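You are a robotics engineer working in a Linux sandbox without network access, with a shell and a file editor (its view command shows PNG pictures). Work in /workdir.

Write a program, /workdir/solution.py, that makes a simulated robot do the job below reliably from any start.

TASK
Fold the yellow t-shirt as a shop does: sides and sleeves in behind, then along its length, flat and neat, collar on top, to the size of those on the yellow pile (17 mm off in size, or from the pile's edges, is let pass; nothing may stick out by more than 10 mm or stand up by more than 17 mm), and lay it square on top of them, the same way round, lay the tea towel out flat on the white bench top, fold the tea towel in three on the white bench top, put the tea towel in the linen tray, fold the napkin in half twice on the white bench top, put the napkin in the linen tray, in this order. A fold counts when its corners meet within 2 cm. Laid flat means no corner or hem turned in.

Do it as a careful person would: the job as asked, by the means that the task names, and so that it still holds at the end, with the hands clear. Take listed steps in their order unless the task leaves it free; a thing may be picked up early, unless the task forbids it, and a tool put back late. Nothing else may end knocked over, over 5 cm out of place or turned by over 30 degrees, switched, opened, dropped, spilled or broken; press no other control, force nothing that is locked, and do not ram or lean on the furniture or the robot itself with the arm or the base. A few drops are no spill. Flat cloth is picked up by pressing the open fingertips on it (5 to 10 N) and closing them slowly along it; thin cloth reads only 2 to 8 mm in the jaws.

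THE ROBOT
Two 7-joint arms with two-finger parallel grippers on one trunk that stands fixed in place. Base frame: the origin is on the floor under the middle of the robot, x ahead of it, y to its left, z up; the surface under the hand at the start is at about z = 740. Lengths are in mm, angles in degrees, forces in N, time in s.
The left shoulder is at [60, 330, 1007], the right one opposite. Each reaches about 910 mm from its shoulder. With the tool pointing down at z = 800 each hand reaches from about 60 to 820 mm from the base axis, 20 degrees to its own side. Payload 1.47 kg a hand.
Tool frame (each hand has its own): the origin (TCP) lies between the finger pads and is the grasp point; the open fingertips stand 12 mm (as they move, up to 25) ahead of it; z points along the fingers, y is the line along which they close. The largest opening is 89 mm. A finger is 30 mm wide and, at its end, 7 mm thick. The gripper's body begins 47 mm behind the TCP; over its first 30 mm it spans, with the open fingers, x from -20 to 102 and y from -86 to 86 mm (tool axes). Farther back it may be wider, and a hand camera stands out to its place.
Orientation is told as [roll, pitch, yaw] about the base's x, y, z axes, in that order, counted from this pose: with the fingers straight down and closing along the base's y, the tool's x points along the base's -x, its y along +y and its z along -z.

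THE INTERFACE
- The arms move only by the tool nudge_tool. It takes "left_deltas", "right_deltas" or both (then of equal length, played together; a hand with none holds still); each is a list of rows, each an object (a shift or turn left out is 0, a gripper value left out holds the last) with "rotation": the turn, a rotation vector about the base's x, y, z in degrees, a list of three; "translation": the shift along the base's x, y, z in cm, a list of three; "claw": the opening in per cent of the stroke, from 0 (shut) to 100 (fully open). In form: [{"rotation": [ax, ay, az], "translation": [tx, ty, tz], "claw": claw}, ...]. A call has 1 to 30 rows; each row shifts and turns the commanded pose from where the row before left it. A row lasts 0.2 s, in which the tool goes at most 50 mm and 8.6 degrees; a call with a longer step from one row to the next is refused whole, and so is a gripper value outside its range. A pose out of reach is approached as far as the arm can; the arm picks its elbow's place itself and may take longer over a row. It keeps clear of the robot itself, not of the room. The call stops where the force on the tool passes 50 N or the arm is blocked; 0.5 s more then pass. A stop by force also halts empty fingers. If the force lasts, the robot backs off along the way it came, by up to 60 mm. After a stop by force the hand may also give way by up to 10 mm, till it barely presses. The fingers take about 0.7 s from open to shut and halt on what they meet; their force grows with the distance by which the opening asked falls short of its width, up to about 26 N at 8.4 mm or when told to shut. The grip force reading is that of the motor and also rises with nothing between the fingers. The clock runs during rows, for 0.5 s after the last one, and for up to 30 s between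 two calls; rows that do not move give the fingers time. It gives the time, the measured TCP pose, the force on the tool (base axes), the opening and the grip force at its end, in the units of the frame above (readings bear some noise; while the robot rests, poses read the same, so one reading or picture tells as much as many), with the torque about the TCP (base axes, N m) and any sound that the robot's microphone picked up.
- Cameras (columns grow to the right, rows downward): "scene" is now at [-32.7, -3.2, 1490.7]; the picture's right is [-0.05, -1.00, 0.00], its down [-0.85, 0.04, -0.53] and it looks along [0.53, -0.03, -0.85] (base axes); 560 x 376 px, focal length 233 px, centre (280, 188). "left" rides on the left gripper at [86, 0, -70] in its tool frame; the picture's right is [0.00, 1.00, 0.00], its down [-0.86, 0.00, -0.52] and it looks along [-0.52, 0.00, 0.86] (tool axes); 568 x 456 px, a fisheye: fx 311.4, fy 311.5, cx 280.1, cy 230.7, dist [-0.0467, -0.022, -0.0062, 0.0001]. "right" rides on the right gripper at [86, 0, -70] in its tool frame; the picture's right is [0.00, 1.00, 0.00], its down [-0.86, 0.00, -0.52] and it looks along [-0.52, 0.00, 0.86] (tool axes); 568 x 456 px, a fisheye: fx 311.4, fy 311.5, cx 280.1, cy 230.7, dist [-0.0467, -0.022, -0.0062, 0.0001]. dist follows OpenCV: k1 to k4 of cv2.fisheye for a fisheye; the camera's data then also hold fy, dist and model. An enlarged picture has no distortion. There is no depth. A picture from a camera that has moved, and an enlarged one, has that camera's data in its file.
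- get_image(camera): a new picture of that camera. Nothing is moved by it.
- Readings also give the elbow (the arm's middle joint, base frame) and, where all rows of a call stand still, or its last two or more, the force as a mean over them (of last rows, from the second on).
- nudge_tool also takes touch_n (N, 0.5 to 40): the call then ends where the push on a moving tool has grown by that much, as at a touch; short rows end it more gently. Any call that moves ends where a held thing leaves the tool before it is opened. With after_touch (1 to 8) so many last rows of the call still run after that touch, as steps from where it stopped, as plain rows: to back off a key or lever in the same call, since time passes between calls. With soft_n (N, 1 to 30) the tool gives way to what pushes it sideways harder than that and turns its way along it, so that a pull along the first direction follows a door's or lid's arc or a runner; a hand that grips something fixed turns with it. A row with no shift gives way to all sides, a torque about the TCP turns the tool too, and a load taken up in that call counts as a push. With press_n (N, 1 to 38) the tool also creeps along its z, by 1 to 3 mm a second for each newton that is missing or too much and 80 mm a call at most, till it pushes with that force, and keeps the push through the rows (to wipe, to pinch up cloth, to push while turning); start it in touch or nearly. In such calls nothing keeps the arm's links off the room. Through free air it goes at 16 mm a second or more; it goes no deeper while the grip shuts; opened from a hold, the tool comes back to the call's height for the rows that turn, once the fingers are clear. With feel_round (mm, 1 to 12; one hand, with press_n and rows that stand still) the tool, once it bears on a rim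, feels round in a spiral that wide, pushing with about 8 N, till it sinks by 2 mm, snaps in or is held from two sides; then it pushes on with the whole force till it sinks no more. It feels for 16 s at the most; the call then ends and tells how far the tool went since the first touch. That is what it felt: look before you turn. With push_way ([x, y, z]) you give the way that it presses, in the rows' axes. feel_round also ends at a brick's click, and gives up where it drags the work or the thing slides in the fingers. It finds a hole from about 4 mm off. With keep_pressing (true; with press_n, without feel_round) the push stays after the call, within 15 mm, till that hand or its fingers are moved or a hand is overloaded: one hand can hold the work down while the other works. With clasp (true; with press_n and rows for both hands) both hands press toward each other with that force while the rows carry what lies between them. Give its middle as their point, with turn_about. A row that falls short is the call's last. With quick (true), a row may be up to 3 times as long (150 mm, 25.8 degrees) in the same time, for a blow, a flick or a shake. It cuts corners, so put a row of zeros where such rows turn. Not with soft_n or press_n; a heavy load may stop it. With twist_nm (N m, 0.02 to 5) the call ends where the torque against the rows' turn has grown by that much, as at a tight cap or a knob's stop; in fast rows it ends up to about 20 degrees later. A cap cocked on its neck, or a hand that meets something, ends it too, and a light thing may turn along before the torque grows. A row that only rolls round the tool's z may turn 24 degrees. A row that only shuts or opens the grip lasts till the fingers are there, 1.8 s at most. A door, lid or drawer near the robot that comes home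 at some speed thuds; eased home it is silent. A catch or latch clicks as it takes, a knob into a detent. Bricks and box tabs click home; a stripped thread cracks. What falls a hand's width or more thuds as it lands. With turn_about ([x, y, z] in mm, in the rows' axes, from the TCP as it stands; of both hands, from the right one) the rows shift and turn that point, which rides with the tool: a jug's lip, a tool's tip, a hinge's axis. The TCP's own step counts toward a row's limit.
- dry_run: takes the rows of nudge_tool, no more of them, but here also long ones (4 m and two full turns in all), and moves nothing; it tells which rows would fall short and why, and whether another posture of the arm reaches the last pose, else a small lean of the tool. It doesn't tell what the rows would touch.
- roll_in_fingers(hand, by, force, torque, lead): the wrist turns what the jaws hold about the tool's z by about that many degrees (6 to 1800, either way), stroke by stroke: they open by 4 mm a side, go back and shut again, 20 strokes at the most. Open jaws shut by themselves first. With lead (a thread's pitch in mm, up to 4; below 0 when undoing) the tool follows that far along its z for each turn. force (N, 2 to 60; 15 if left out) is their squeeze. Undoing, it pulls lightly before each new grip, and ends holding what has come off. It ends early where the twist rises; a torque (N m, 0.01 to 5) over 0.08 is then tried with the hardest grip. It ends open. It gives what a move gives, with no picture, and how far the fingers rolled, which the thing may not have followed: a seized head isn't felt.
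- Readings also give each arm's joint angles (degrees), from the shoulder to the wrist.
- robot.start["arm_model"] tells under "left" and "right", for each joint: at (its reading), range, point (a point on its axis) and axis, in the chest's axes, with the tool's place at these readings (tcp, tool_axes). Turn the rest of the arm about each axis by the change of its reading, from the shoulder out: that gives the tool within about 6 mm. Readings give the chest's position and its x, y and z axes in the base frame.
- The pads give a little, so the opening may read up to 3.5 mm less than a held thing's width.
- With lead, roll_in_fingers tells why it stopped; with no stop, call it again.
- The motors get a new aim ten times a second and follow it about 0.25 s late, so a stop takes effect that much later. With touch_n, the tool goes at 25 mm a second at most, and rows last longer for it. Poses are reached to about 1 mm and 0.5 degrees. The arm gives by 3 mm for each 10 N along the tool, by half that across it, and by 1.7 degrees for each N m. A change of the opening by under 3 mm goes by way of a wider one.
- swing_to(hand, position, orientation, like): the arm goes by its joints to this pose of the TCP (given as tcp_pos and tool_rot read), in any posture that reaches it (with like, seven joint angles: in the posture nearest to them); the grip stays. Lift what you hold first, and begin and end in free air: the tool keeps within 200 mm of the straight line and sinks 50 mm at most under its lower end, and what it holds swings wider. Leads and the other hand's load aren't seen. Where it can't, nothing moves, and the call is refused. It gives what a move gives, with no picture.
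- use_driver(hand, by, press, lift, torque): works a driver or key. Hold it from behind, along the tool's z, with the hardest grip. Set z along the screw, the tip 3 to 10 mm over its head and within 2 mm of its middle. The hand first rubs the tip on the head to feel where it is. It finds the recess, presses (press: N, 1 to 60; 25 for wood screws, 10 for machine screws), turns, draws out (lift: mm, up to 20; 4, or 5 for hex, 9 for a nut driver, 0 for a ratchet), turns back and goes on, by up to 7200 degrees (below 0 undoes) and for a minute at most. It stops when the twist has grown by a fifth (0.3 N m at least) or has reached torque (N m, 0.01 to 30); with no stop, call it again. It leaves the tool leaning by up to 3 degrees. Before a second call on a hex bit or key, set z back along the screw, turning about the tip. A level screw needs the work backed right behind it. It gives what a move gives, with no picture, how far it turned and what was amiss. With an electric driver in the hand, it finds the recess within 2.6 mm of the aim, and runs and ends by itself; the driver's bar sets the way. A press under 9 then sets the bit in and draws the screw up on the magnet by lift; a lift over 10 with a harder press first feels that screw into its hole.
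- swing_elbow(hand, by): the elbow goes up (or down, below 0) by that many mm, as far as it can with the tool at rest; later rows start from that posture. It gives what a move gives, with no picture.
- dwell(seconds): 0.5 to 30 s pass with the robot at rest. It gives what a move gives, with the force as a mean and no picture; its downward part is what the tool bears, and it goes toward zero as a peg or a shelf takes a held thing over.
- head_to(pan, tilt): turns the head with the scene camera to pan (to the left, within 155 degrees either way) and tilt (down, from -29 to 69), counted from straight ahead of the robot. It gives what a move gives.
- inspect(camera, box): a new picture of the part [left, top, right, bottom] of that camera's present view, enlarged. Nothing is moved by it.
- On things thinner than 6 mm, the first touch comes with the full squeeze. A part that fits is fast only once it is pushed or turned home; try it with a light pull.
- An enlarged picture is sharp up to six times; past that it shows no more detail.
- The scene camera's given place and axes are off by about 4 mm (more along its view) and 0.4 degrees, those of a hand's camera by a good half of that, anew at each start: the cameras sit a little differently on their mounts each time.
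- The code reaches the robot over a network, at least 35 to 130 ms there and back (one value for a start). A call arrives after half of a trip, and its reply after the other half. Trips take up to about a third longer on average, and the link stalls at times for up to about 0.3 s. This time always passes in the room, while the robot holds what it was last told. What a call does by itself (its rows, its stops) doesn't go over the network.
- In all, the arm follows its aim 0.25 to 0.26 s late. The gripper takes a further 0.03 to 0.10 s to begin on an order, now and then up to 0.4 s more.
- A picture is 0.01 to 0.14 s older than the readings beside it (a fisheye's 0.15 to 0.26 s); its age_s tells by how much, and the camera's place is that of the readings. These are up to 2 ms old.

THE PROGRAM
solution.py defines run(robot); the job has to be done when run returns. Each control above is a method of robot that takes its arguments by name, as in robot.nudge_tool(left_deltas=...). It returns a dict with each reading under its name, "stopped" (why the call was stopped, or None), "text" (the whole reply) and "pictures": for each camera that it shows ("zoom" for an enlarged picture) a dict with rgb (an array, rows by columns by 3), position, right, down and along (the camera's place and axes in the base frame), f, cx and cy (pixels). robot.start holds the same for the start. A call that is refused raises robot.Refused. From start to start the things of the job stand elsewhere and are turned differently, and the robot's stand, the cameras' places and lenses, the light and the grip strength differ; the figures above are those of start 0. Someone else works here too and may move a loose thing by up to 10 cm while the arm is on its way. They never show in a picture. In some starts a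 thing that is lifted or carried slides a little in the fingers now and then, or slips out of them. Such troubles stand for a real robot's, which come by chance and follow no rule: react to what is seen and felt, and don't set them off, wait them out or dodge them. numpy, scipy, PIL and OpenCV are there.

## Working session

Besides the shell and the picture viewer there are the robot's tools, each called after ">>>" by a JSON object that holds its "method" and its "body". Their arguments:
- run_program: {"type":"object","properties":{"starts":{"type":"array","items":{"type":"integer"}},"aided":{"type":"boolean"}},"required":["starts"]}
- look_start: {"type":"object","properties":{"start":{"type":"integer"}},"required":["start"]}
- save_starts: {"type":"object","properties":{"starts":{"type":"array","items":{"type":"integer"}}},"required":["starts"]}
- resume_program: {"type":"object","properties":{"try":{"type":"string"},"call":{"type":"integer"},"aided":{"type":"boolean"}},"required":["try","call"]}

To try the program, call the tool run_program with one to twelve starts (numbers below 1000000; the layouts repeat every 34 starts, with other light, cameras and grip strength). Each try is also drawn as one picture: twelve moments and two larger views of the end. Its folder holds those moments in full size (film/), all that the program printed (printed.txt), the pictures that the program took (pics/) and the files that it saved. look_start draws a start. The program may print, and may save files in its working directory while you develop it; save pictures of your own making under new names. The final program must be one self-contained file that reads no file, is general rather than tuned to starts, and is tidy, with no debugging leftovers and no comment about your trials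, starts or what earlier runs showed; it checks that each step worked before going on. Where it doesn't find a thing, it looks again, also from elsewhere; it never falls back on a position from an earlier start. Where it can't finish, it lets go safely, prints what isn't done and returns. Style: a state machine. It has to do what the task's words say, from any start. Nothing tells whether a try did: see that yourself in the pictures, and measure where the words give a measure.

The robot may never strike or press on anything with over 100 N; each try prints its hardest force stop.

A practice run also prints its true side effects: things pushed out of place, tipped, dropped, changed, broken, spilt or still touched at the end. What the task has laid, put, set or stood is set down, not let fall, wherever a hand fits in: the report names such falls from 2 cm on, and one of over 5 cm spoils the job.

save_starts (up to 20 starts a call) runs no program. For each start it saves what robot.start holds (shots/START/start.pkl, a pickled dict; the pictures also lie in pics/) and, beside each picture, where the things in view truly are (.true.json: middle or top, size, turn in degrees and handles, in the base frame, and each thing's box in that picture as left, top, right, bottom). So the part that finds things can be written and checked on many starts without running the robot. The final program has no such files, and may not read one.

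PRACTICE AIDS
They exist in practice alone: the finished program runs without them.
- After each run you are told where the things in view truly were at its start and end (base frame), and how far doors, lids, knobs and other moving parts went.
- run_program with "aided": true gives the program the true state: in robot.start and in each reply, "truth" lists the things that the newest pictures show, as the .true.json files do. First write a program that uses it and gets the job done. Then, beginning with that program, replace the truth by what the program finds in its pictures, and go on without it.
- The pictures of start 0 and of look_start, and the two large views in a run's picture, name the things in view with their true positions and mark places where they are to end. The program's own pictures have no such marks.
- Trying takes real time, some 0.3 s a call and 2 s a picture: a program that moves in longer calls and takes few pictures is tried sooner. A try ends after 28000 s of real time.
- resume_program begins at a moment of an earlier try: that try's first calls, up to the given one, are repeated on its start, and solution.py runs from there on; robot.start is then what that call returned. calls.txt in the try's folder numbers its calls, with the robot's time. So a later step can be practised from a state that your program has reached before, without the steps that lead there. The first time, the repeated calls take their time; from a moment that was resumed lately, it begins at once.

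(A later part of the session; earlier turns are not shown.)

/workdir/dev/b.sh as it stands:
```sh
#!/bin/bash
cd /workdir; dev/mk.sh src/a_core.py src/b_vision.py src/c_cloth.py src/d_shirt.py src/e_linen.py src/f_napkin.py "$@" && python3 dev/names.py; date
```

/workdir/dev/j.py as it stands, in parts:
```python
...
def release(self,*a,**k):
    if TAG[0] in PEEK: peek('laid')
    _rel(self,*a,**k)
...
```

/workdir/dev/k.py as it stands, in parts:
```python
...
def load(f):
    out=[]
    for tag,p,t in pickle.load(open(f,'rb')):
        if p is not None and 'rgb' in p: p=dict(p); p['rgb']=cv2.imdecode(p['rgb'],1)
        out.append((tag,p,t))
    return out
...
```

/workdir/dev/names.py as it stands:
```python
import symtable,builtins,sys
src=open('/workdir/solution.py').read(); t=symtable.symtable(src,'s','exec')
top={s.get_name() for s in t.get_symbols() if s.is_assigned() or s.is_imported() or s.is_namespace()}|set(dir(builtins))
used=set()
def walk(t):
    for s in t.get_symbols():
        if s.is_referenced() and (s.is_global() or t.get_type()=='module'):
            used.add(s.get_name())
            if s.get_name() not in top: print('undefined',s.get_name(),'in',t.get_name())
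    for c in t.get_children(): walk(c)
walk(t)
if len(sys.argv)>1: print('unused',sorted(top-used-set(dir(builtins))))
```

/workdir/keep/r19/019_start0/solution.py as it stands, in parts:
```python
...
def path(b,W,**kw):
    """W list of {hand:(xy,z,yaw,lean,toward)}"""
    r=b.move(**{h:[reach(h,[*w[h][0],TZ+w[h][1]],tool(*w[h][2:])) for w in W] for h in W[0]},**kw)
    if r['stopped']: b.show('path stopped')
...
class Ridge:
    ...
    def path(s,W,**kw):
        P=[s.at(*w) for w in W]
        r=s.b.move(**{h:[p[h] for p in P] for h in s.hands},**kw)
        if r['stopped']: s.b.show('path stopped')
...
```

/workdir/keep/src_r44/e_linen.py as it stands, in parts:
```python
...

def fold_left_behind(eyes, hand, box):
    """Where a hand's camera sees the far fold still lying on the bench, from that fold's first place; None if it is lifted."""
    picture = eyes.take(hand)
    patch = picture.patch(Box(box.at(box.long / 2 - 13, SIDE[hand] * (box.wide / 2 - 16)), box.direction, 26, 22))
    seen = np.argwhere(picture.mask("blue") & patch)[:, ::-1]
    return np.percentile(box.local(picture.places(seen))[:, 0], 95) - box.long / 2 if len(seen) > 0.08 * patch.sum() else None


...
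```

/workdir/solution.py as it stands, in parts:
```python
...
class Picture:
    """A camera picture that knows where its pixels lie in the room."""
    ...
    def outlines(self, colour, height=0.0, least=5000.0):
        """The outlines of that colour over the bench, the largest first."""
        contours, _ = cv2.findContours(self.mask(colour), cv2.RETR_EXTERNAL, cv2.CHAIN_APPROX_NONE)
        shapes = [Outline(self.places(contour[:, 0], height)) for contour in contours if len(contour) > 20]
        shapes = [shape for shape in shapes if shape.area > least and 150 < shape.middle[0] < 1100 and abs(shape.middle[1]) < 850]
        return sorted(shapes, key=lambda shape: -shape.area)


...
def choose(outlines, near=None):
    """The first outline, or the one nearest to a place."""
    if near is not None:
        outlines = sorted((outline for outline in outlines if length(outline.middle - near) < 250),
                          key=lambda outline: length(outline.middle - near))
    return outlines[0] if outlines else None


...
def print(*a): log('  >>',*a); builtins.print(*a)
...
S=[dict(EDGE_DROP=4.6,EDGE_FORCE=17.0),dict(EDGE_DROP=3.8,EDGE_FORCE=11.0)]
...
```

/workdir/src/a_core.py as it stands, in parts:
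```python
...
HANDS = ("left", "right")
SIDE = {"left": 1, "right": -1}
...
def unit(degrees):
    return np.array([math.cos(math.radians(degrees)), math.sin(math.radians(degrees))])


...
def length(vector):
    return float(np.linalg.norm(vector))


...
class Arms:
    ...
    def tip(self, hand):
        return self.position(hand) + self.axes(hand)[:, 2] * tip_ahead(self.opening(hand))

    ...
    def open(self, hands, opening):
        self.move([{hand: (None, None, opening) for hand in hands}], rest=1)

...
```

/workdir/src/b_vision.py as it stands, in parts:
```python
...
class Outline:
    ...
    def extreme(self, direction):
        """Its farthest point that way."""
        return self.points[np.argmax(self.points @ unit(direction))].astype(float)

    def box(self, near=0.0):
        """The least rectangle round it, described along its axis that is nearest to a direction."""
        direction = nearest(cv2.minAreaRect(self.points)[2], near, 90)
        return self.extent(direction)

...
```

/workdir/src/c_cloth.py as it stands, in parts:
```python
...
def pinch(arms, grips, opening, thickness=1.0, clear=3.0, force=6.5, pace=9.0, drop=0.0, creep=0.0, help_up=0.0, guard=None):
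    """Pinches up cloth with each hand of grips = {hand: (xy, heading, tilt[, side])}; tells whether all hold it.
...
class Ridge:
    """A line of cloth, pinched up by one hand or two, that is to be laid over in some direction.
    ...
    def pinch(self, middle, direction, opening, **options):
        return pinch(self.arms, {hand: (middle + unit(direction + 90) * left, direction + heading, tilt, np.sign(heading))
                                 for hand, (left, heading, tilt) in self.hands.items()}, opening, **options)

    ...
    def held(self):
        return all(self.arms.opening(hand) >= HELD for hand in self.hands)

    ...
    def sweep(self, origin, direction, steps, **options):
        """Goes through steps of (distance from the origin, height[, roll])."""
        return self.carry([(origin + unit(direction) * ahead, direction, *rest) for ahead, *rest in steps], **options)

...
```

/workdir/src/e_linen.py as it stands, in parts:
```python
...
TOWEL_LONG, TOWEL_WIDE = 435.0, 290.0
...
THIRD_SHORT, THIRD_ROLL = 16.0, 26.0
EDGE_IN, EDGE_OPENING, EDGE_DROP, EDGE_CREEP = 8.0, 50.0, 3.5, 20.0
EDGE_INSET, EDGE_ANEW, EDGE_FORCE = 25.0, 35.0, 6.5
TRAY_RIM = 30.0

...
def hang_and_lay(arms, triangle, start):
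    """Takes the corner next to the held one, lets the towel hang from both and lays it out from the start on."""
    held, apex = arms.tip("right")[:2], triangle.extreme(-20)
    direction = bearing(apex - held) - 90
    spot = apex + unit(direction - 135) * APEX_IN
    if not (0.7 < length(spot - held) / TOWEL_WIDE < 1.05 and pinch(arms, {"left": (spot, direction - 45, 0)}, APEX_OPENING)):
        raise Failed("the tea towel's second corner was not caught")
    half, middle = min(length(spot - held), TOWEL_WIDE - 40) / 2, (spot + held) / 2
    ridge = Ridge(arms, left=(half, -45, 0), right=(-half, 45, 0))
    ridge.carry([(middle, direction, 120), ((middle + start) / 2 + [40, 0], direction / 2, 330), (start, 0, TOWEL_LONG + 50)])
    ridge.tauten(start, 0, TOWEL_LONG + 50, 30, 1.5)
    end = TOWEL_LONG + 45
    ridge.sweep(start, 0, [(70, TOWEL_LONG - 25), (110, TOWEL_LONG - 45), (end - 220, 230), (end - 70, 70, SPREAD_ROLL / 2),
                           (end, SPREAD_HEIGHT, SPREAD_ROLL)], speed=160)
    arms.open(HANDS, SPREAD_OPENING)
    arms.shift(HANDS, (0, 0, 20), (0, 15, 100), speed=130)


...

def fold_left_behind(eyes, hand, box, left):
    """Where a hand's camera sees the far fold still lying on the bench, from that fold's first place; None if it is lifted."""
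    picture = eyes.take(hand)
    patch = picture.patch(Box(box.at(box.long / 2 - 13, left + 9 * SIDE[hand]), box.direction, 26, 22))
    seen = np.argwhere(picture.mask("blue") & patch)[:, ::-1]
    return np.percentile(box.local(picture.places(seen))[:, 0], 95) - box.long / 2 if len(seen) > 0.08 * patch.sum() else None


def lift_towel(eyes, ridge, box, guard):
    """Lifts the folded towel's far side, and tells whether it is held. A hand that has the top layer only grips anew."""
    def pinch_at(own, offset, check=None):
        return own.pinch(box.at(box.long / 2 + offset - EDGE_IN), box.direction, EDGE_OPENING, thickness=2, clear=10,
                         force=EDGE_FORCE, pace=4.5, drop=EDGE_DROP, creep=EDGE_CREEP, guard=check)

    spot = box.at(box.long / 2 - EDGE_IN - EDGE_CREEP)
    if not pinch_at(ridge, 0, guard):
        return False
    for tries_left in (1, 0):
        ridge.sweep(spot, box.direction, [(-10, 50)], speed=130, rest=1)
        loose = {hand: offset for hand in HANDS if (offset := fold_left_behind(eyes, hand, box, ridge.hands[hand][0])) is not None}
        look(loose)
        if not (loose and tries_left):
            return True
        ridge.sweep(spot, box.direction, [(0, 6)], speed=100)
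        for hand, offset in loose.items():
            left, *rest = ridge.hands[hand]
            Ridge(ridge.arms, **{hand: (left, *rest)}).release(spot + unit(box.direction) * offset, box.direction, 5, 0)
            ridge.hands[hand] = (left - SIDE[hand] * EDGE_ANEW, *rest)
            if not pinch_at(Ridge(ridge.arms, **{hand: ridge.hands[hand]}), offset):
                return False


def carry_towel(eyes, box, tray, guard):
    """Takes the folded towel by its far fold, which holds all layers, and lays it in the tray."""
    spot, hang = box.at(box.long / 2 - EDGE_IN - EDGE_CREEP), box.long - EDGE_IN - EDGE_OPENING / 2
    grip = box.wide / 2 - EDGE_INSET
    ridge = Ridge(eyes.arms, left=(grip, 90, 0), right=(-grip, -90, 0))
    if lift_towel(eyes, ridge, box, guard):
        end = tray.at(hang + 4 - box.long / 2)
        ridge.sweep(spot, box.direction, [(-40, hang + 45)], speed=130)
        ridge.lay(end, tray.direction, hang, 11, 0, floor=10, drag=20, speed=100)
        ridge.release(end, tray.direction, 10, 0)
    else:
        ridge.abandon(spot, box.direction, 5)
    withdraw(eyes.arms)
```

View /workdir/view/a.png

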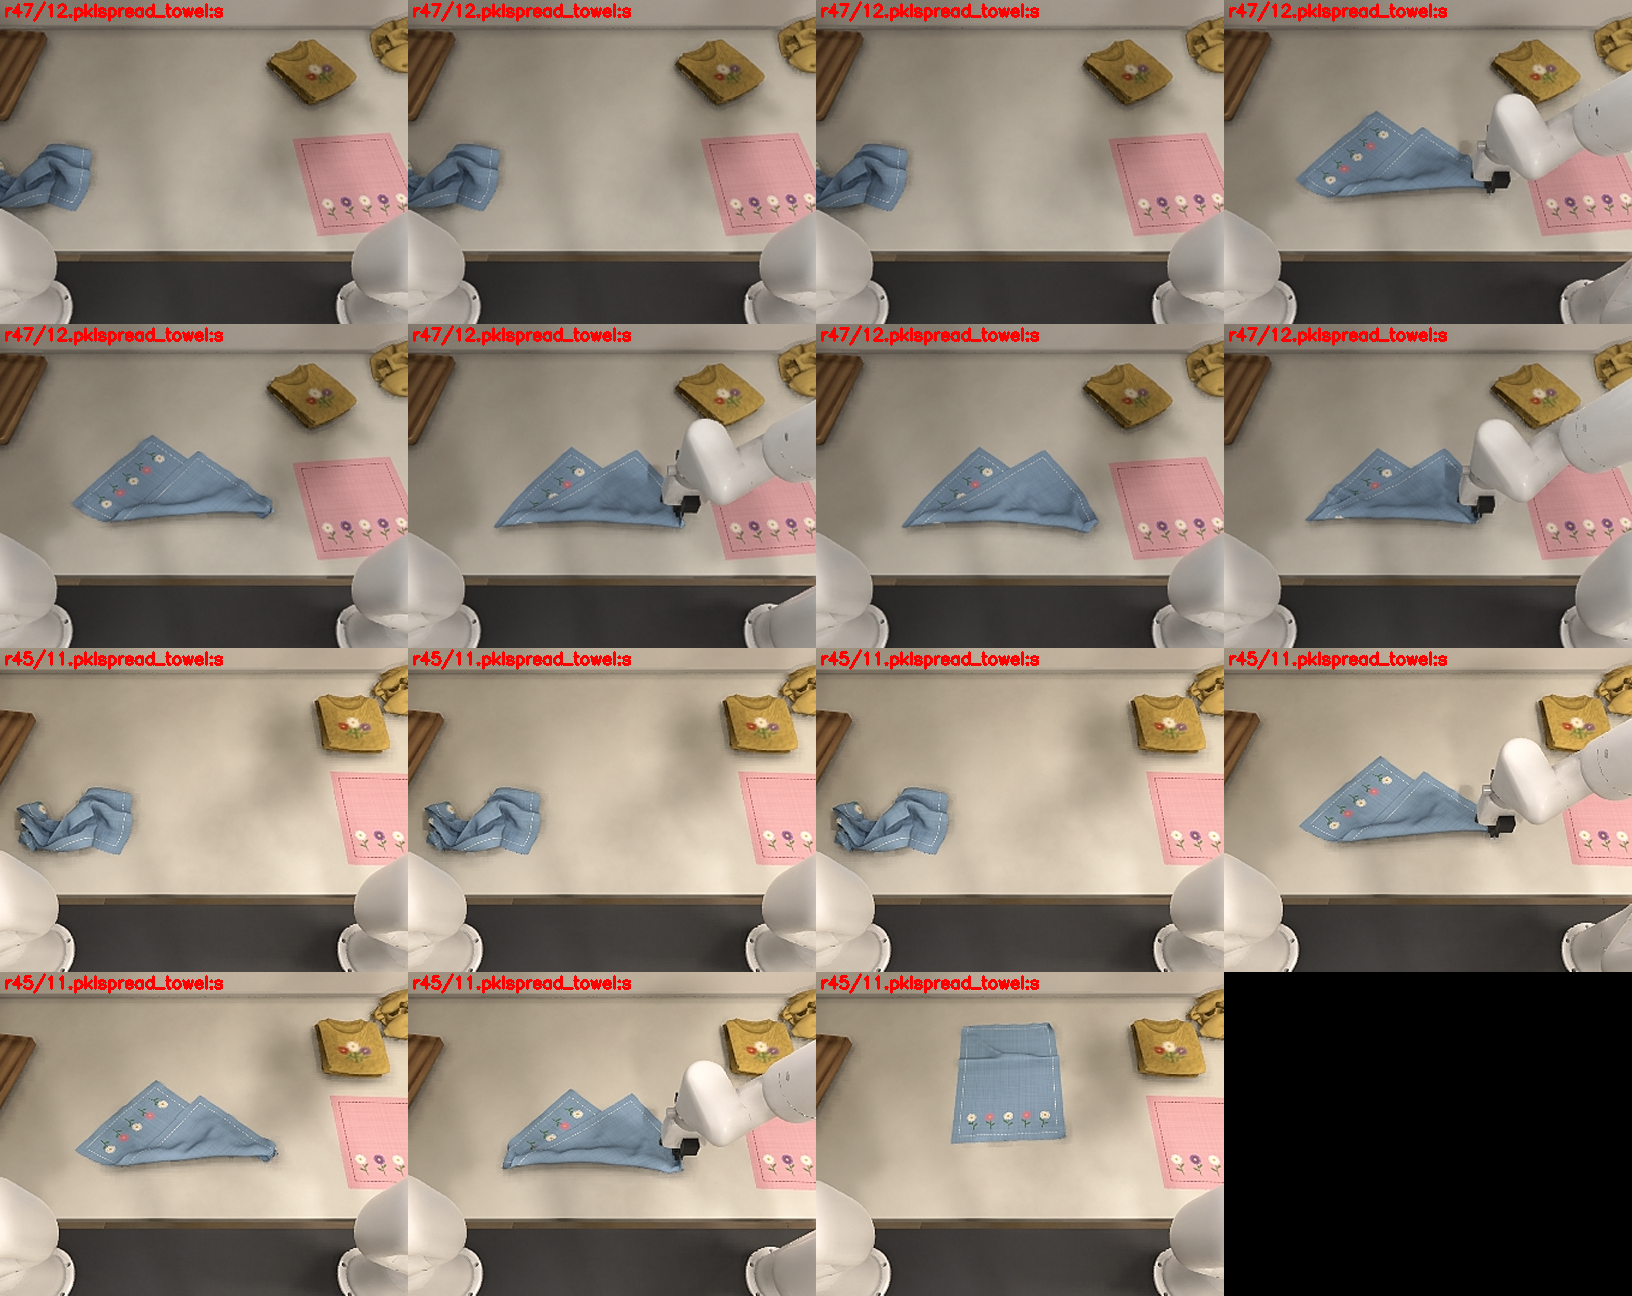

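```bash
cd /workdir && python3 - <<'E'
s=open('src/e_linen.py').read()
s=s.replace('''    held, apex = arms.tip("right")[:2], triangle.extreme(-20)
''','''    held = arms.tip("right")[:2]
    nearby = triangle.points[np.linalg.norm(triangle.points - held, axis=1) < TOWEL_WIDE + 5]
    apex = nearby[np.argmax(nearby @ unit(-25))]
''').replace('if not (0.7 < length(spot - held) / TOWEL_WIDE < 1.05 and pinch(','if not (length(spot - held) > 0.55 * TOWEL_WIDE and pinch(')
s=s.replace('''EDGE_IN, EDGE_OPENING, EDGE_DROP, EDGE_CREEP = 8.0, 50.0, 3.5, 20.0
EDGE_INSET, EDGE_ANEW, EDGE_FORCE = 25.0, 35.0, 6.5
''','''EDGE_IN, EDGE_OPENING, EDGE_DROP, EDGE_CREEP, EDGE_FORCE = 8.0, 50.0, 3.8, 20.0, 12.0
EDGE_INSET, EDGE_ANEW = 25.0, 35.0          # from the side to the grip, and on from there to a second grip
''')
a=s.index("    for tries_left in (1, 0):\n        ridge.sweep(spot, box.direction, [(-10, 50)]"); b=s.index("def carry_towel")
s=s[:a]+'''    ridge.sweep(spot, box.direction, [(-10, 50)], speed=130, rest=1)
    loose = {hand: offset for hand in HANDS if (offset := fold_left_behind(eyes, hand, box)) is not None}
    if loose:
        ridge.sweep(spot, box.direction, [(0, 6)], speed=100)
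    for hand, offset in loose.items():
        left, *rest = ridge.hands[hand]
        Ridge(ridge.arms, **{hand: (left, *rest)}).release(spot + unit(box.direction) * offset, box.direction, 5, 0)
        ridge.hands[hand] = (left - SIDE[hand] * EDGE_ANEW, *rest)
        if not pinch_at(Ridge(ridge.arms, **{hand: ridge.hands[hand]}), offset):
            return False
    if loose:
        ridge.sweep(spot, box.direction, [(-10, 50)], speed=130, rest=1)
    return ridge.held()


'''+s[b:]
s=s.replace("def fold_left_behind(eyes, hand, box, left):","def fold_left_behind(eyes, hand, box):").replace("left + 9 * SIDE[hand])","SIDE[hand] * (box.wide / 2 - 16))")
open('src/e_linen.py','w').write(s.rstrip()+"\n\n\n")
E
dev/b.sh src/g_job.py; sed -n '/^class Outline/,/def extreme/p' src/b_vision.py; sed -n '/^class Picture/,/def /p' src/b_vision.py; sed -n 1,30p dev/k.py; sed -n '/def __init__(self, data\|def __init__(self, shot\|class Picture/,+12p' src/b_vision.py
```

```text
built
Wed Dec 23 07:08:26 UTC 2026
class Outline:
    """A closed outline on a level plane."""

    def __init__(self, points):
        self.points = np.asarray(points, np.float32)
        moments = cv2.moments(self.points)
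        self.area = moments["m00"]
        self.middle = np.array([moments["m10"], moments["m01"]]) / max(self.area, 1e-6)

    def outside(self, points):
        """How far the points lie outside it."""
        return -np.array([cv2.pointPolygonTest(self.points, (float(x), float(y)), True) for x, y in points])

    def extreme(self, direction):
class Picture:
    """A camera picture that knows where its pixels lie in the room."""

    def __init__(self, data, error=np.zeros(6)):
import pickle,cv2,numpy as np,glob,sys
sys.path.insert(0,'/workdir/dev'); sys.path.insert(0,'/workdir/src')
from mont import mont
def load(f):
    out=[]
    for tag,p,t in pickle.load(open(f,'rb')):
        if p is not None and 'rgb' in p: p=dict(p); p['rgb']=cv2.imdecode(p['rgb'],1)
        out.append((tag,p,t))
    return out
def show(ims,cols,scale=1,labels=None): mont([np.ascontiguousarray(i[...,::-1]) for i in ims],cols,'/workdir/view/a.png',scale=scale,labels=labels)
class Picture:
    """A camera picture that knows where its pixels lie in the room."""

    def __init__(self, data, error=np.zeros(6)):
        self.data = data
        self.rgb = np.asarray(data["rgb"])
        self.position = np.asarray(data["position"], float) + error[:3]
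        self.axes = Rotation.from_rotvec(error[3:], degrees=True).as_matrix() @ np.column_stack(
            [data["right"], data["down"], data["along"]])
        self.focal = np.array([data["f"], data.get("fy", data["f"])])
        self.centre = np.array([data["cx"], data["cy"]]) - 0.5
        self.angles = np.linspace(0, 1.15, 200)
        self.radii = np.tan(self.angles)
```

```bash
cd /workdir && python3 - <<'E'
import sys; sys.path.insert(0,'/workdir/dev'); sys.path.insert(0,'/workdir')
from k import *
import solution as S
old=[];new=[]
for f in sorted(glob.glob('keep/r4[4-7]/*.pkl')):
    for tag,p,tr in load(f):
        if p is None or tag!='spread_towel:sz': continue
        t=[t for t in tr if t['name']=='tea towel']
        if not t: continue
        c=np.array(t[0]['own_corners'])[:,:2]
        if not (c[3][1]<0 and c[2][0]<620 and c[1][1]>200 and c[0][0]>480): continue
        o=S.choose(S.Picture(p).outlines('blue',2))
        held=c[3]+[12,18]
        near=o.points[np.linalg.norm(o.points-held,axis=1)<295]
        a=near[np.argmax(near@S.unit(-25))]; b=o.extreme(-20)
        old.append(S.length(b-c[2])); new.append(S.length(a-c[2]))
        if old[-1]>10 or new[-1]>10: print(f,round(old[-1]),round(new[-1]),round(S.length(c[2]-held)))
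print(len(old),np.round(np.percentile(old,[50,90,100])),np.round(np.percentile(new,[50,90,100])))
E
python3 dev/names.py x; python3 -m pyflakes solution.py; grep -n "look(\|log(\|truth" solution.py; awk 'length>135' solution.py | wc -l; wc -l solution.py
```

```text
keep/r44/10.pkl 29 29 220
keep/r44/12.pkl 11 11 247
keep/r45/11.pkl 133 8 232
keep/r45/11.pkl 132 8 250
keep/r45/3.pkl 30 28 209
keep/r46/12.pkl 11 11 257
keep/r46/2.pkl 31 31 211
keep/r47/12.pkl 134 10 229
keep/r47/12.pkl 135 12 249
37 [  6.  71. 135.] [ 6. 12. 31.]
unused ['run']
199:# Hue range (degrees) and least saturation in the plane of log(red/green) and log(green/blue).
251:        level, paleness = np.log(smooth + 8), smooth.min(2)
2
1426 solution.py
python3.13: No module named pyflakes
```

```bash
cd /workdir && cat src/b_vision.py src/d_shirt.py
```

```text
# ---------------------------------------------------------------- pictures

# Hue range (degrees) and least saturation in the plane of log(red/green) and log(green/blue).
COLOURS = {
    "yellow": (62, 100, 0.25),
    "wood": (33, 62, 0.2),
    "pink": (-50, 15, 0.11),
    "blue": (-165, -105, 0.15),
    "red": (-5, 35, 0.5),
    "purple": (-110, -45, 0.25),
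}


class Picture:
    """A camera picture that knows where its pixels lie in the room."""

    def __init__(self, data, error=np.zeros(6)):
        self.data = data
        self.rgb = np.asarray(data["rgb"])
        self.position = np.asarray(data["position"], float) + error[:3]
        self.axes = Rotation.from_rotvec(error[3:], degrees=True).as_matrix() @ np.column_stack(
            [data["right"], data["down"], data["along"]])
        self.focal = np.array([data["f"], data.get("fy", data["f"])])
        self.centre = np.array([data["cx"], data["cy"]]) - 0.5
        self.angles = np.linspace(0, 1.15, 200)
        self.radii = np.tan(self.angles)
        if data.get("model") == "fisheye":
            self.radii = self.angles * np.polyval([*data["dist"][::-1], 1], self.angles ** 2)

    def pixels(self, xy, height=0.0):
        xy = np.asarray(xy, float)
        sight = (np.concatenate([xy, np.full_like(xy[..., :1], BENCH_Z + height)], -1) - self.position) @ self.axes
        aside = np.linalg.norm(sight[..., :2], axis=-1, keepdims=True) + 1e-9
        radius = np.interp(np.arctan2(aside, sight[..., 2:]), self.angles, self.radii)
        return self.centre + self.focal * sight[..., :2] / aside * radius

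    def places(self, pixels, height=0.0):
        """Where the rays through pixels meet the level plane at that height."""
        flat = (np.asarray(pixels, float) - self.centre) / self.focal
        radius = np.linalg.norm(flat, axis=-1, keepdims=True) + 1e-9
        angle = np.interp(radius, self.radii, self.angles)
        rays = np.concatenate([flat / radius * np.sin(angle), np.cos(angle)], -1) @ self.axes.T
        return self.position[:2] + rays[..., :2] * (BENCH_Z + height - self.position[2]) / np.minimum(rays[..., 2:], -0.05)

    def patch(self, box):
        """The pixels that show a box on the bench."""
        return cv2.fillPoly(np.zeros(self.rgb.shape[:2], np.uint8), [self.pixels(box.rim()).round().astype(np.int32)], 1)

    def hide(self, box):
        self.rgb = self.rgb * (1 - self.patch(box)[..., None])

    def mask(self, colour):
        """The pixels of that colour, judged against the palest part of the picture."""
        smooth = cv2.GaussianBlur(self.rgb.astype(np.float32), (0, 0), 0.8)
        level, paleness = np.log(smooth + 8), smooth.min(2)
        tint = level[..., :2] - level[..., 1:]
        tint -= np.median(tint[paleness >= np.percentile(paleness, 85)], axis=0)
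        low, high, saturation = COLOURS[colour]
        hue = np.degrees(np.arctan2(tint[..., 1], tint[..., 0]))
        found = (hue > low) & (hue < high) & (np.linalg.norm(tint, axis=2) > saturation) & (self.rgb.max(2) > 30)
        found = cv2.medianBlur(found.astype(np.uint8), 3)
        return cv2.morphologyEx(found, cv2.MORPH_CLOSE, np.ones((5, 5), np.uint8)) if self.focal[0] > 400 else found

    def front_edge(self, ys, far, near):
        """The x at which the pale bench top ends above the darker floor, searched along these ys."""
        xs = np.arange(far, near, -1.0)
        pixels = self.pixels(np.stack(np.meshgrid(xs, ys), -1)).astype(np.float32)
        red = np.median(cv2.remap(self.rgb[..., 0], pixels[..., 0], pixels[..., 1], cv2.INTER_LINEAR), axis=0)
        return float(xs[9 + np.argmax(np.convolve(red, np.repeat([-1, 1], 10), "valid"))])

    def outlines(self, colour, height=0.0, least=5000.0):
        """The outlines of that colour over the bench, the largest first."""
        contours, _ = cv2.findContours(self.mask(colour), cv2.RETR_EXTERNAL, cv2.CHAIN_APPROX_NONE)
        shapes = [Outline(self.places(contour[:, 0], height)) for contour in contours if len(contour) > 20]
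        shapes = [shape for shape in shapes if shape.area > least and 150 < shape.middle[0] < 1100 and abs(shape.middle[1]) < 850]
        return sorted(shapes, key=lambda shape: -shape.area)


class Outline:
    """A closed outline on a level plane."""

    def __init__(self, points):
        self.points = np.asarray(points, np.float32)
        moments = cv2.moments(self.points)
        self.area = moments["m00"]
        self.middle = np.array([moments["m10"], moments["m01"]]) / max(self.area, 1e-6)

    def outside(self, points):
        """How far the points lie outside it."""
        return -np.array([cv2.pointPolygonTest(self.points, (float(x), float(y)), True) for x, y in points])

    def extreme(self, direction):
        """Its farthest point that way."""
        return self.points[np.argmax(self.points @ unit(direction))].astype(float)

    def box(self, near=0.0):
        """The least rectangle round it, described along its axis that is nearest to a direction."""
        direction = nearest(cv2.minAreaRect(self.points)[2], near, 90)
        return self.extent(direction)

    def extent(self, direction):
        axes = np.column_stack([unit(direction), unit(direction + 90)])
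        local = self.points @ axes
        return Box(axes @ (local.min(0) + local.max(0)) / 2, direction, *np.ptp(local, axis=0))

    def edge(self, box, margin=20.0):
        """The box turned and shifted so that its near end lies along the outline's straight edge there."""
        for _ in range(3):
            local = box.local(self.points)
            own = local[(np.abs(local[:, 0] + box.long / 2) < margin) & (np.abs(local[:, 1]) < 0.4 * box.wide)]
            if len(own) < 10:
                break
            dx, dy, x, y = cv2.fitLine(own[:, ::-1].astype(np.float32), cv2.DIST_HUBER, 1.5, 0.01, 0.01).ravel()
            end, direction = box.at(y - x * dy / dx), box.direction - math.degrees(math.atan(dy / dx))
            box = Box(end + unit(direction) * box.long / 2, direction, box.long, box.wide)
        return box

    def span(self, box, start, stop):
        """The mean offsets of its right and left edge from the box's axis, over a stretch along it."""
        local = box.local(self.points)
        local = local[(local[:, 0] > start) & (local[:, 0] < stop)]
        middle = (local[:, 1].min() + local[:, 1].max()) / 2
        return float(np.median(local[local[:, 1] < middle, 1])), float(np.median(local[local[:, 1] > middle, 1]))

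    def sides(self, box, margin=25.0):
        """The rectangle of straight lines fitted to the sides that lie near those of a box, else that box."""
        rough = box
        for _ in range(3):
            local, slopes, weights, offsets = box.local(self.points), [], [], []
            for axis, sign in ((0, -1), (0, 1), (1, -1), (1, 1)):
                half = np.array([box.long, box.wide]) / 2
                own = local[(np.abs(local[:, axis] - sign * half[axis]) < margin) & (np.abs(local[:, 1 - axis]) < 0.8 * half[1 - axis])]
                if len(own) < 10:
                    return rough
                dx, dy, x, y = cv2.fitLine(own[:, [1 - axis, axis]].astype(np.float32), cv2.DIST_HUBER, 1.5, 0.01, 0.01).ravel()
                slopes.append(math.degrees(math.atan(dy / dx)) * (1 if axis else -1))
                weights.append(half[1 - axis] ** 2)
                offsets.append(y - x * dy / dx)
            box = Box(box.at(sum(offsets[:2]) / 2, sum(offsets[2:]) / 2), box.direction + np.average(slopes, weights=weights),
                      offsets[1] - offsets[0], offsets[3] - offsets[2])
        return box if box.near(rough, margin, 12) else rough


class Box:
    """A rectangle: long along its direction, wide across it."""

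    def __init__(self, middle, direction, long, wide):
        self.middle, self.direction, self.long, self.wide = np.asarray(middle, float), float(direction), float(long), float(wide)

    def at(self, along, left=0.0):
        return self.middle + unit(self.direction) * along + unit(self.direction + 90) * left

    def local(self, points):
        return (np.asarray(points) - self.middle) @ np.column_stack([unit(self.direction), unit(self.direction + 90)])

    def corners(self):
        """Near left, near right, far right, far left."""
        return np.array([self.at(along * self.long / 2, left * self.wide / 2) for along, left in ((-1, 1), (-1, -1), (1, -1), (1, 1))])

    def moved(self, middle, direction=None):
        return Box(middle, self.direction if direction is None else direction, self.long, self.wide)

    def grown(self, margin):
        return Box(self.middle, self.direction, self.long + 2 * margin, self.wide + 2 * margin)

    def toward(self, other, share):
        return self.moved(self.middle + (other.middle - self.middle) * share, self.direction + (other.direction - self.direction) * share)

    def near(self, other, distance, angle):
        return length(self.middle - other.middle) < distance and abs(nearest(self.direction - other.direction, 0, 180)) < angle

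    def measures(self, long, wide):
        """Tells whether its size lies in these ranges."""
        return long[0] < self.long < long[1] and wide[0] < self.wide < wide[1]

    def rim(self, step=12.0):
        corners = self.corners()
        return np.concatenate([np.linspace(start, stop, math.ceil(length(stop - start) / step), endpoint=False)
                               for start, stop in zip(corners, np.roll(corners, -1, axis=0))])

    def turned(self, quarters):
        size = (self.wide, self.long) if quarters % 2 else (self.long, self.wide)
        return Box(self.middle, nearest(self.direction + 90 * quarters), *size)


def scene_error(pairs):
    """The scene camera's shift and turn that make its outlines agree with those of the hand cameras.

    Each pair is (scene picture, its outline, the hand cameras' outlines of the same flat thing).
    """
    samples = [(picture, picture.pixels(outline.points[::max(1, len(outline.points) // 80)]), others)
               for picture, outline, others in pairs]
    steps = np.diag([0.5, 0.5, 0.5, 0.03, 0.03, 0.03])

    def misfit(error, limit):
        gaps = [np.mean([other.outside(Picture(picture.data, error).places(pixels)) for other in others], axis=0)
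                for picture, pixels, others in samples]
        return np.r_[np.tanh(np.concatenate(gaps) / limit) * limit / 4, error / [4, 4, 6, 0.4, 0.4, 0.4]]

    def slopes(error, limit):
        here = misfit(error, limit)
        return np.column_stack([(misfit(error + step, limit) - here) / step.sum() for step in steps])

    error = np.zeros(6)
    for limit in (18, 3):
        error = least_squares(misfit, error + 0.01, slopes, x_scale=steps.sum(0) * 3, max_nfev=8, args=(limit,)).x
    return error


class Eyes:
    """Takes pictures and finds things in them."""

    def __init__(self, arms):
        self.arms = arms
        self.error = np.zeros(6)
        self.last = self.front = None

    def take(self, camera="scene"):
        data = self.arms.call("get_image", camera=camera)["pictures"][camera]
        self.last = Picture(data, self.error) if camera == "scene" else Picture(data)
        return self.last

    def enlarge(self, picture, points, height, camera="scene"):
        """A new picture of the part of a view that holds these points."""
        pixels = picture.pixels(points, height)
        size = picture.rgb.shape[1::-1]
        low, high = np.clip(pixels.min(0), 0, np.subtract(size, 20)), np.clip(pixels.max(0), 20, size)
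        data = self.arms.call("inspect", camera=camera, box=[int(edge) for edge in (*low, *high)])["pictures"]["zoom"]
        self.last = Picture(data, self.error) if camera == "scene" else Picture(data)
        return self.last

    def from_above(self, hand, xy, height, distance, heading=None):
        heading = bearing(xy - SHOULDER[hand][:2]) if heading is None else heading
        self.arms.swing(hand, viewpoint(hand, xy, height, heading, distance))
        if self.arms.opening(hand) < 80:
            self.arms.open([hand], STROKE)
        return self.take(hand)

    def scan(self, colour, height=0.0, near=None):
        """The scene camera's outline of the largest thing of that colour, or of the one nearest to a place."""
        scene = self.take()
        rough = choose(scene.outlines(colour, height), near)
        if rough is None:
            return None
        picture = self.enlarge(scene, rough.extent(0).grown(25).corners(), height)
        if self.front is not None:
            picture.hide(Box((self.front - 98, rough.middle[1]), 0, 200, 800))
        return choose(picture.outlines(colour, height), rough.middle)

    def find(self, name, colour, height=0.0, near=None):
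        """As scan, but with the hands out of the way, and with their cameras if need be."""
        self.arms.stow()
        outline = self.scan(colour, height, near)
        if outline is not None:
            return outline
        for hand, xy in (("left", (480, 0)), ("left", (600, 450)), ("right", (550, -400))):
            rough = choose(self.from_above(hand, np.array(xy), height, 450).outlines(colour, height), near)
            if rough is not None:
                rough = choose(self.from_above(hand, rough.middle, height, 450).outlines(colour, height), rough.middle)
            self.arms.stow()
            if rough is not None:
                return rough
        raise Failed(f"the {name} is not in sight")

    def calibrate(self):
        """Corrects the scene camera by what the hand cameras see of the flat shirt and napkin."""
        pairs = []
        for name, colour, hand, headings, distance in (("t-shirt", "yellow", "left", (70, -110), 480),
                                                       ("napkin", "pink", "right", (90, -90), 400)):
            outline = self.find(name, colour)
            picture = self.last
            others = [choose(self.from_above(hand, outline.middle, 0, distance, heading).outlines(colour), outline.middle)
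                      for heading in headings]
            others = [other for other in others if other is not None and length(other.middle - outline.middle) < 40]
            if others and picture.position[2] > 1400:
                pairs.append((picture, outline, others))
        if pairs:
            self.error = scene_error(pairs)

    def guard(self, name, colour, box):
        """A check, for when the hands have arrived, that a thing still lies where it does now."""
        scene = self.take()
        known = cv2.dilate(scene.mask(colour) | scene.patch(box), np.ones((7, 7), np.uint8))
        watched = scene.patch(box.grown(60)) > known

        def check():
            if np.count_nonzero(cv2.erode(self.take().mask(colour) * watched, np.ones((3, 3), np.uint8))) > 200:
                raise Failed(f"the {name} has been moved")
        return check


def choose(outlines, near=None):
    """The first outline, or the one nearest to a place."""
    if near is not None:
        outlines = sorted((outline for outline in outlines if length(outline.middle - near) < 250),
                          key=lambda outline: length(outline.middle - near))
    return outlines[0] if outlines else None


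# ---------------------------------------------------------------- the t-shirt

PILE_HEIGHT = 42.0
SIDE_FOLD = 84.0            # from the shirt's centre line to the middle of each side fold
SIDE_TAPER = {1: 2.7, -1: 1.8}      # the folds close in toward the collar, where the sleeves push them out
HEM_SHARE = 0.468           # the share of the shirt's length that goes underneath
FOLD_INSET = 17.0           # from the sides to the hands on the cross fold
FOLD_OPENING = 60.0
FOLD_ROLL = 48.0
FOLD_TOE = 8.0
FOLD_DRAG = 15.0
FOLD_SPEED = 80.0
FOLD_HANG = 195.0           # how far the shirt hangs below the fingertips
GRIP_BEHIND = 96.0          # from the folded shirt's middle back to the fingertips on the fold
LIFT_SPEED = 150.0
PAT_AHEAD, PAT_DEEP, PAT_BACK = 72.0, 9.0, 40.0

# The ridge's way for each side, as (distance outward, height, roll): up and in, then down and out.
TUCKS = {1: ([(-30, 60), (-140, 180)], [(30, 24, 20), (55, 10, 20)]),
         -1: ([(-25, 60), (-70, 130), (-145, 168)], [(-100, 140), (-45, 83, 15), (-8, 21, 30), (10, 10, 30)])}


def shirt_frame(outline):
    """The box round the unfolded length of the shirt, with its near end on the hem."""
    frame = outline.extent(0)
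    right, left = outline.span(frame, 40 - frame.long / 2, 200 - frame.long / 2)
    frame = outline.edge(Box(frame.at(0, (right + left) / 2), 0, frame.long, left - right))
    right, left = outline.span(frame, 40 - frame.long / 2, 200 - frame.long / 2)
    long = outline.extent(frame.direction).long
    return Box(frame.at((long - frame.long) / 2, (right + left) / 2), frame.direction, long, left - right)


def tuck_side(arms, frame, side, guard):
    """Folds the side and sleeve beyond the fold line in behind the shirt."""
    middle = frame.at(210 - frame.long / 2, side * SIDE_FOLD)
    outward = frame.direction + (90 - SIDE_TAPER[side]) * side
    near, far = ("right", "left") if middle[1] - 65 * side > 0 else ("left", "right")
    ridge = Ridge(arms, **{near: (175 * side, -90 * side, 0), far: (-175 * side, -90 * side, 0)})
    held = ridge.pinch(middle, outward, 32, thickness=4, clear=6, guard=guard)
    if held:
        up, down = TUCKS[side]
        ridge.sweep(middle, outward, up, speed=150)
        ridge.sweep(middle, outward, down, speed=120)
        ahead, height, roll = down[-1]
        ridge.release(middle + unit(outward) * ahead, outward, height - 6, roll, opening=31)
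    else:
        ridge.abandon(middle, outward, 4)
    arms.stow((near, far) if side * SIDE[near] < 0 else (far, near))


def narrowed_frame(outline):
    """The box of the shirt with both sides folded in."""
    box = outline.sides(outline.box())
    whole = outline.extent(box.direction)
    return Box(box.at(box.local(whole.middle)[0]), box.direction, whole.long, box.wide)


def find_pile(eyes, shirt, guess=None):
    """The box of the pile's top, directed toward the collar."""
    if guess is None:
        eyes.arms.stow()
        places = [outline.middle for outline in eyes.take().outlines("yellow", PILE_HEIGHT - 15)
                  if length(outline.middle - shirt.middle) > 200] + [np.array([720.0, -330.0])]
    else:
        places = [guess.middle]
    for xy in places:
        for _ in range(3):
            picture = eyes.from_above("right", xy, PILE_HEIGHT, 300)
            picture.hide(shirt.grown(4))
            outline = choose(picture.outlines("yellow", PILE_HEIGHT - 10), xy)
            if outline is None:
                break
            if length(outline.middle - xy) < 25:
                red = choose(picture.outlines("red", PILE_HEIGHT, 120), outline.middle)
                box = outline.box(0 if red is None else bearing(red.middle - outline.middle) - 135)
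                if 190 < box.long < 250 and 155 < box.wide < 210:
                    return Box(box.middle, nearest(box.direction), box.long, box.wide)
            xy = outline.middle
    raise Failed("the pile is not in sight")


def room(box, obstacles):
    """The least gap between a box and some points."""
    return float((np.abs(box.local(obstacles)) - [box.long / 2, box.wide / 2]).max(1).min())


def room_along(route, obstacles):
    return min(room(start.toward(stop, share), obstacles)
               for start, stop in zip(route, route[1:]) for share in np.linspace(0, 1, 12))


def route_out(pile, obstacles):
    """Boxes that lead the pile, clear of other things, to where both hands can lay the shirt on it."""
    def strain(box):
        axes = orient(box.direction + 90, -FOLD_TOE, -FOLD_ROLL)
        tips = np.r_[box.at(box.long / 2 + FOLD_DRAG, 70), BENCH_Z + PILE_HEIGHT + FOLD_HANG + 35]
        return max(0.0, wrist_distance("left", tips - axes[:, 2] * tip_ahead(0), axes) - WRIST_REACH)

    ends = [pile.moved((x, y), direction) for x in range(540, 780, 15) for y in range(-380, 0, 8) for direction in range(-12, 9, 4)]
    gaps = [room(end, obstacles) for end in ends]
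    costs = [strain(end) + 1.5 * max(0.0, 38 - gap) + length(end.middle - pile.middle) / 12 + max(0.0, 620 - end.middle[0]) / 8
             + abs(end.direction - pile.direction) / 3 if gap > 16 else np.inf for end, gap in zip(ends, gaps)]
    for index in np.argsort(costs)[:min(400, np.isfinite(costs).sum())]:
        end, least = ends[index], min(room(pile, obstacles), gaps[index], 32) - 3
        for out, back in ((0, 0), (0, 50), (20, 50), (0, 100), (30, 100), (30, 150), (30, 200)):
            route = [pile, pile.moved(pile.middle + [out, 0]), end.moved(end.at(back)), end]
            if room_along(route, obstacles) >= least:
                return route
    raise Failed("there is no free way to bring the pile within reach")


def route_home(pile, home, obstacles):
    """Boxes that lead the pile forward, to the right and forward again, back to its place."""
    least = min(room(pile, obstacles), room(home, obstacles), 28) - 3
    turn, options = home.direction - pile.direction, []
    for first in range(0, 240, 15):
        for last in range(-30, 240, 15):
            start, stop = pile.at(first), home.at(-last)
            across = length(stop - start)
            total = max(first + across + max(last, 0), 6 * abs(turn), 1.0)
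            route = [pile, pile.moved(start, pile.direction + turn * first / total),
                     pile.moved(stop, pile.direction + turn * (first + across) / total), home]
            slant = abs(nearest(bearing(stop - start) + 90 - (route[1].direction + route[2].direction) / 2, 0, 180))
            cost = (slant * min(1.0, across / 40) + max(0.0, start[0] - 720, stop[0] - 720) / 4 + max(0, -last)
                    + 4 * (first > 0) + 4 * (last > 0))
            options.append((cost, route if last > 0 else route[:3]))
    options.sort(key=lambda option: option[0])
    return next((route for _, route in options if room_along(route, obstacles) >= least), options[0][1])


def draw_pile(arms, route):
    """Slides the bare pile along a route by pressing on its top."""
    rub(arms, "right", [(box.at(-20), box.direction) for box in route], PILE_HEIGHT, 9.0)


def push_pile(arms, start, stop):
    """Pushes the pile from one box to another with the open fingertips, low down on the side that trails."""
    ahead, left = start.toward(stop, 0.5).local(stop.middle)
    if ahead > abs(left):
        spot, away, heading, tilt = np.array([-start.long / 2 - 8, -start.long / 2 * left / ahead]), np.array([-1, 0]), 0, 35
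    else:
        side = -np.sign(left)
        spot, away = np.array([-start.wide / 2 * ahead / abs(left), side * (start.wide / 2 + 18)]), np.array([0, side])
        heading, tilt = 90 * side, 0
    spot = np.where(away == 0, np.clip(spot, -35, 35), spot)

    def at(share, gap, height):
        box = start.toward(stop, share)
        return {"right": (*pose("right", box.at(*spot + away * gap), height, box.direction + heading, tilt, 0, STROKE), STROKE)}

    arms.swing("right", at(0, 35, 130)["right"])
    arms.move([at(0, 35, 90)], rest=1)
    if arms.move([at(0, 35, 4)], touch_n=6) is None:
        arms.move([at(share, 0, 4) for share in np.linspace(0, 1, 6)], speed=60, turn=15)
        arms.move([at(1, 25, 4)])
    arms.shift(["right"], (0, 0, 120))


def fold_onto_pile(arms, frame, pile, guard):
    """Folds the narrowed shirt across and lays it on the pile; tells whether it was held all the way."""
    middle, toward_hem = frame.at((HEM_SHARE - 0.5) * frame.long), frame.direction + 180
    grip = max(frame.wide / 2 - FOLD_INSET, 66.0)
    ridge = Ridge(arms, left=(-grip, -90, 0), right=(grip, 90, 0))
    if not ridge.pinch(middle, toward_hem, FOLD_OPENING, thickness=8, clear=14, guard=guard):
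        ridge.abandon(middle, toward_hem, 8)
        return False
    ridge = Ridge(arms, left=(-grip, -90, -FOLD_TOE), right=(grip, 90, -FOLD_TOE))
    ridge.sweep(middle, toward_hem, [(-25, 60, 10), (-90, 150, 25), (-150, 240, 40), (-160, 275, FOLD_ROLL)], speed=LIFT_SPEED)
    end, forward = pile.at(-GRIP_BEHIND), pile.direction + 180
    ridge.lay(end, forward, FOLD_HANG, PILE_HEIGHT + 8, FOLD_ROLL, floor=PILE_HEIGHT, drag=FOLD_DRAG, speed=FOLD_SPEED)
    held = ridge.held()
    ridge.release(end, forward, PILE_HEIGHT - 4, FOLD_ROLL, opening=30, ahead=35)
    return held


def pat_fold(arms, pile):
    """Presses the cross fold flat."""
    ridge = Ridge(arms, left=(-62, -90, -5), right=(62, 90, -5))
    for hand, goal in ridge.poses(pile.at(-85), pile.direction + 180, PILE_HEIGHT + 110).items():
        arms.swing(hand, goal)
    arms.move([{hand: (*goal, 30) for hand, goal in ridge.poses(pile.at(-85), pile.direction + 180, PILE_HEIGHT + 35, 0, 30).items()}])
    arms.shift(HANDS, (0, 0, -33), touch_n=5)
    arms.shift(HANDS, (0, 0, 70), (0, 70, 90))


def pat_shoulders(arms, pile):
    """Pats the shoulders in flush with the pile's sides, with the backs of the shut fingers."""
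    def at(gap, height, ahead=PAT_AHEAD):
        return {hand: (*pose(hand, pile.at(ahead, SIDE[hand] * (pile.wide / 2 + 11 + gap)), height, pile.direction, 15), 0)
                for hand in HANDS}

    for hand, goal in at(60, 130).items():
        arms.swing(hand, goal)
    arms.move([at(55, 100), at(55, 25)])
    arms.move([at(0, 25)], speed=50, rest=1)
    for ahead in (PAT_AHEAD, PAT_BACK):
        arms.move([at(25, PILE_HEIGHT + 2, ahead)], speed=100)
        arms.move([at(-PAT_DEEP, PILE_HEIGHT + 2, ahead)], speed=50, rest=2)
        arms.move([at(25, PILE_HEIGHT + 2, ahead)], speed=80)
    arms.move([at(70, 130)], speed=150)


def find_stack(eyes, guess):
    """The box of the pile with the shirt on it."""
    picture = eyes.from_above("right", guess.middle, PILE_HEIGHT, 320)
    outline = choose(picture.outlines("yellow", PILE_HEIGHT + 20), guess.middle)
    if outline is None:
        raise Failed("the pile is not in sight")
    return outline.box(guess.direction)


def next_leg(pile, home, obstacles):
    """The box to which the pile is pushed next on its way home."""
    goals = [home.moved(home.middle + [ahead, 0]) for ahead in (0, 8, 16, 24)]
    goal = next((goal for goal in goals if room(goal, obstacles) > 30), goals[-1])
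    return next((box for box in route_home(pile, goal, obstacles) if length(box.middle - pile.middle) > 14), None)
```

```bash
cd /workdir && cp -r src keep/src_r48 && cp solution.py keep/solution_r48.py && sed -n '/^def lift_towel/,/^NAPKIN_SIZE/p' solution.py && python3 - <<'E'
import ast,builtins
src=open('/workdir/solution.py').read(); t=ast.parse(src)
import symtable
top=symtable.symtable(src,'s','exec'); known={s.get_name() for s in top.get_symbols() if s.is_assigned() or s.is_imported() or s.is_namespace()}|set(dir(builtins))
def walk(tb):
    for s in tb.get_symbols():
        if s.is_global() and s.is_referenced() and s.get_name() not in known: print('UNDEFINED',tb.get_name(),s.get_name())
    for c in tb.get_children(): walk(c)
walk(top); print('ok')
E
```

```text
def lift_towel(eyes, ridge, box, guard):
    """Lifts the folded towel's far side, and tells whether it is held. A hand that has the top layer only grips anew."""
    def pinch_at(own, offset, check=None):
        return own.pinch(box.at(box.long / 2 + offset - EDGE_IN), box.direction, EDGE_OPENING, thickness=2, clear=10,
                         force=EDGE_FORCE, pace=4.5, drop=EDGE_DROP, creep=EDGE_CREEP, guard=check)

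    spot = box.at(box.long / 2 - EDGE_IN - EDGE_CREEP)
    if not pinch_at(ridge, 0, guard):
        return False
    ridge.sweep(spot, box.direction, [(-10, 50)], speed=130, rest=1)
    loose = {hand: offset for hand in HANDS if (offset := fold_left_behind(eyes, hand, box)) is not None}
    if loose:
        ridge.sweep(spot, box.direction, [(0, 6)], speed=100)
    for hand, offset in loose.items():
        left, *rest = ridge.hands[hand]
        Ridge(ridge.arms, **{hand: (left, *rest)}).release(spot + unit(box.direction) * offset, box.direction, 5, 0)
        ridge.hands[hand] = (left - SIDE[hand] * EDGE_ANEW, *rest)
        if not pinch_at(Ridge(ridge.arms, **{hand: ridge.hands[hand]}), offset):
            return False
    if loose:
        ridge.sweep(spot, box.direction, [(-10, 50)], speed=130, rest=1)
    return ridge.held()


def carry_towel(eyes, box, tray, guard):
    """Takes the folded towel by its far fold, which holds all layers, and lays it in the tray."""
    spot, hang = box.at(box.long / 2 - EDGE_IN - EDGE_CREEP), box.long - EDGE_IN - EDGE_OPENING / 2
    grip = box.wide / 2 - EDGE_INSET
    ridge = Ridge(eyes.arms, left=(grip, 90, 0), right=(-grip, -90, 0))
    if lift_towel(eyes, ridge, box, guard):
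        end = tray.at(hang + 4 - box.long / 2)
        ridge.sweep(spot, box.direction, [(-40, hang + 45)], speed=130)
        ridge.lay(end, tray.direction, hang, 11, 0, floor=10, drag=20, speed=100)
        ridge.release(end, tray.direction, 10, 0)
    else:
        ridge.abandon(spot, box.direction, 5)
    withdraw(eyes.arms)


# ---------------------------------------------------------------- the napkin

NAPKIN_SIZE = 270.0
ok
```

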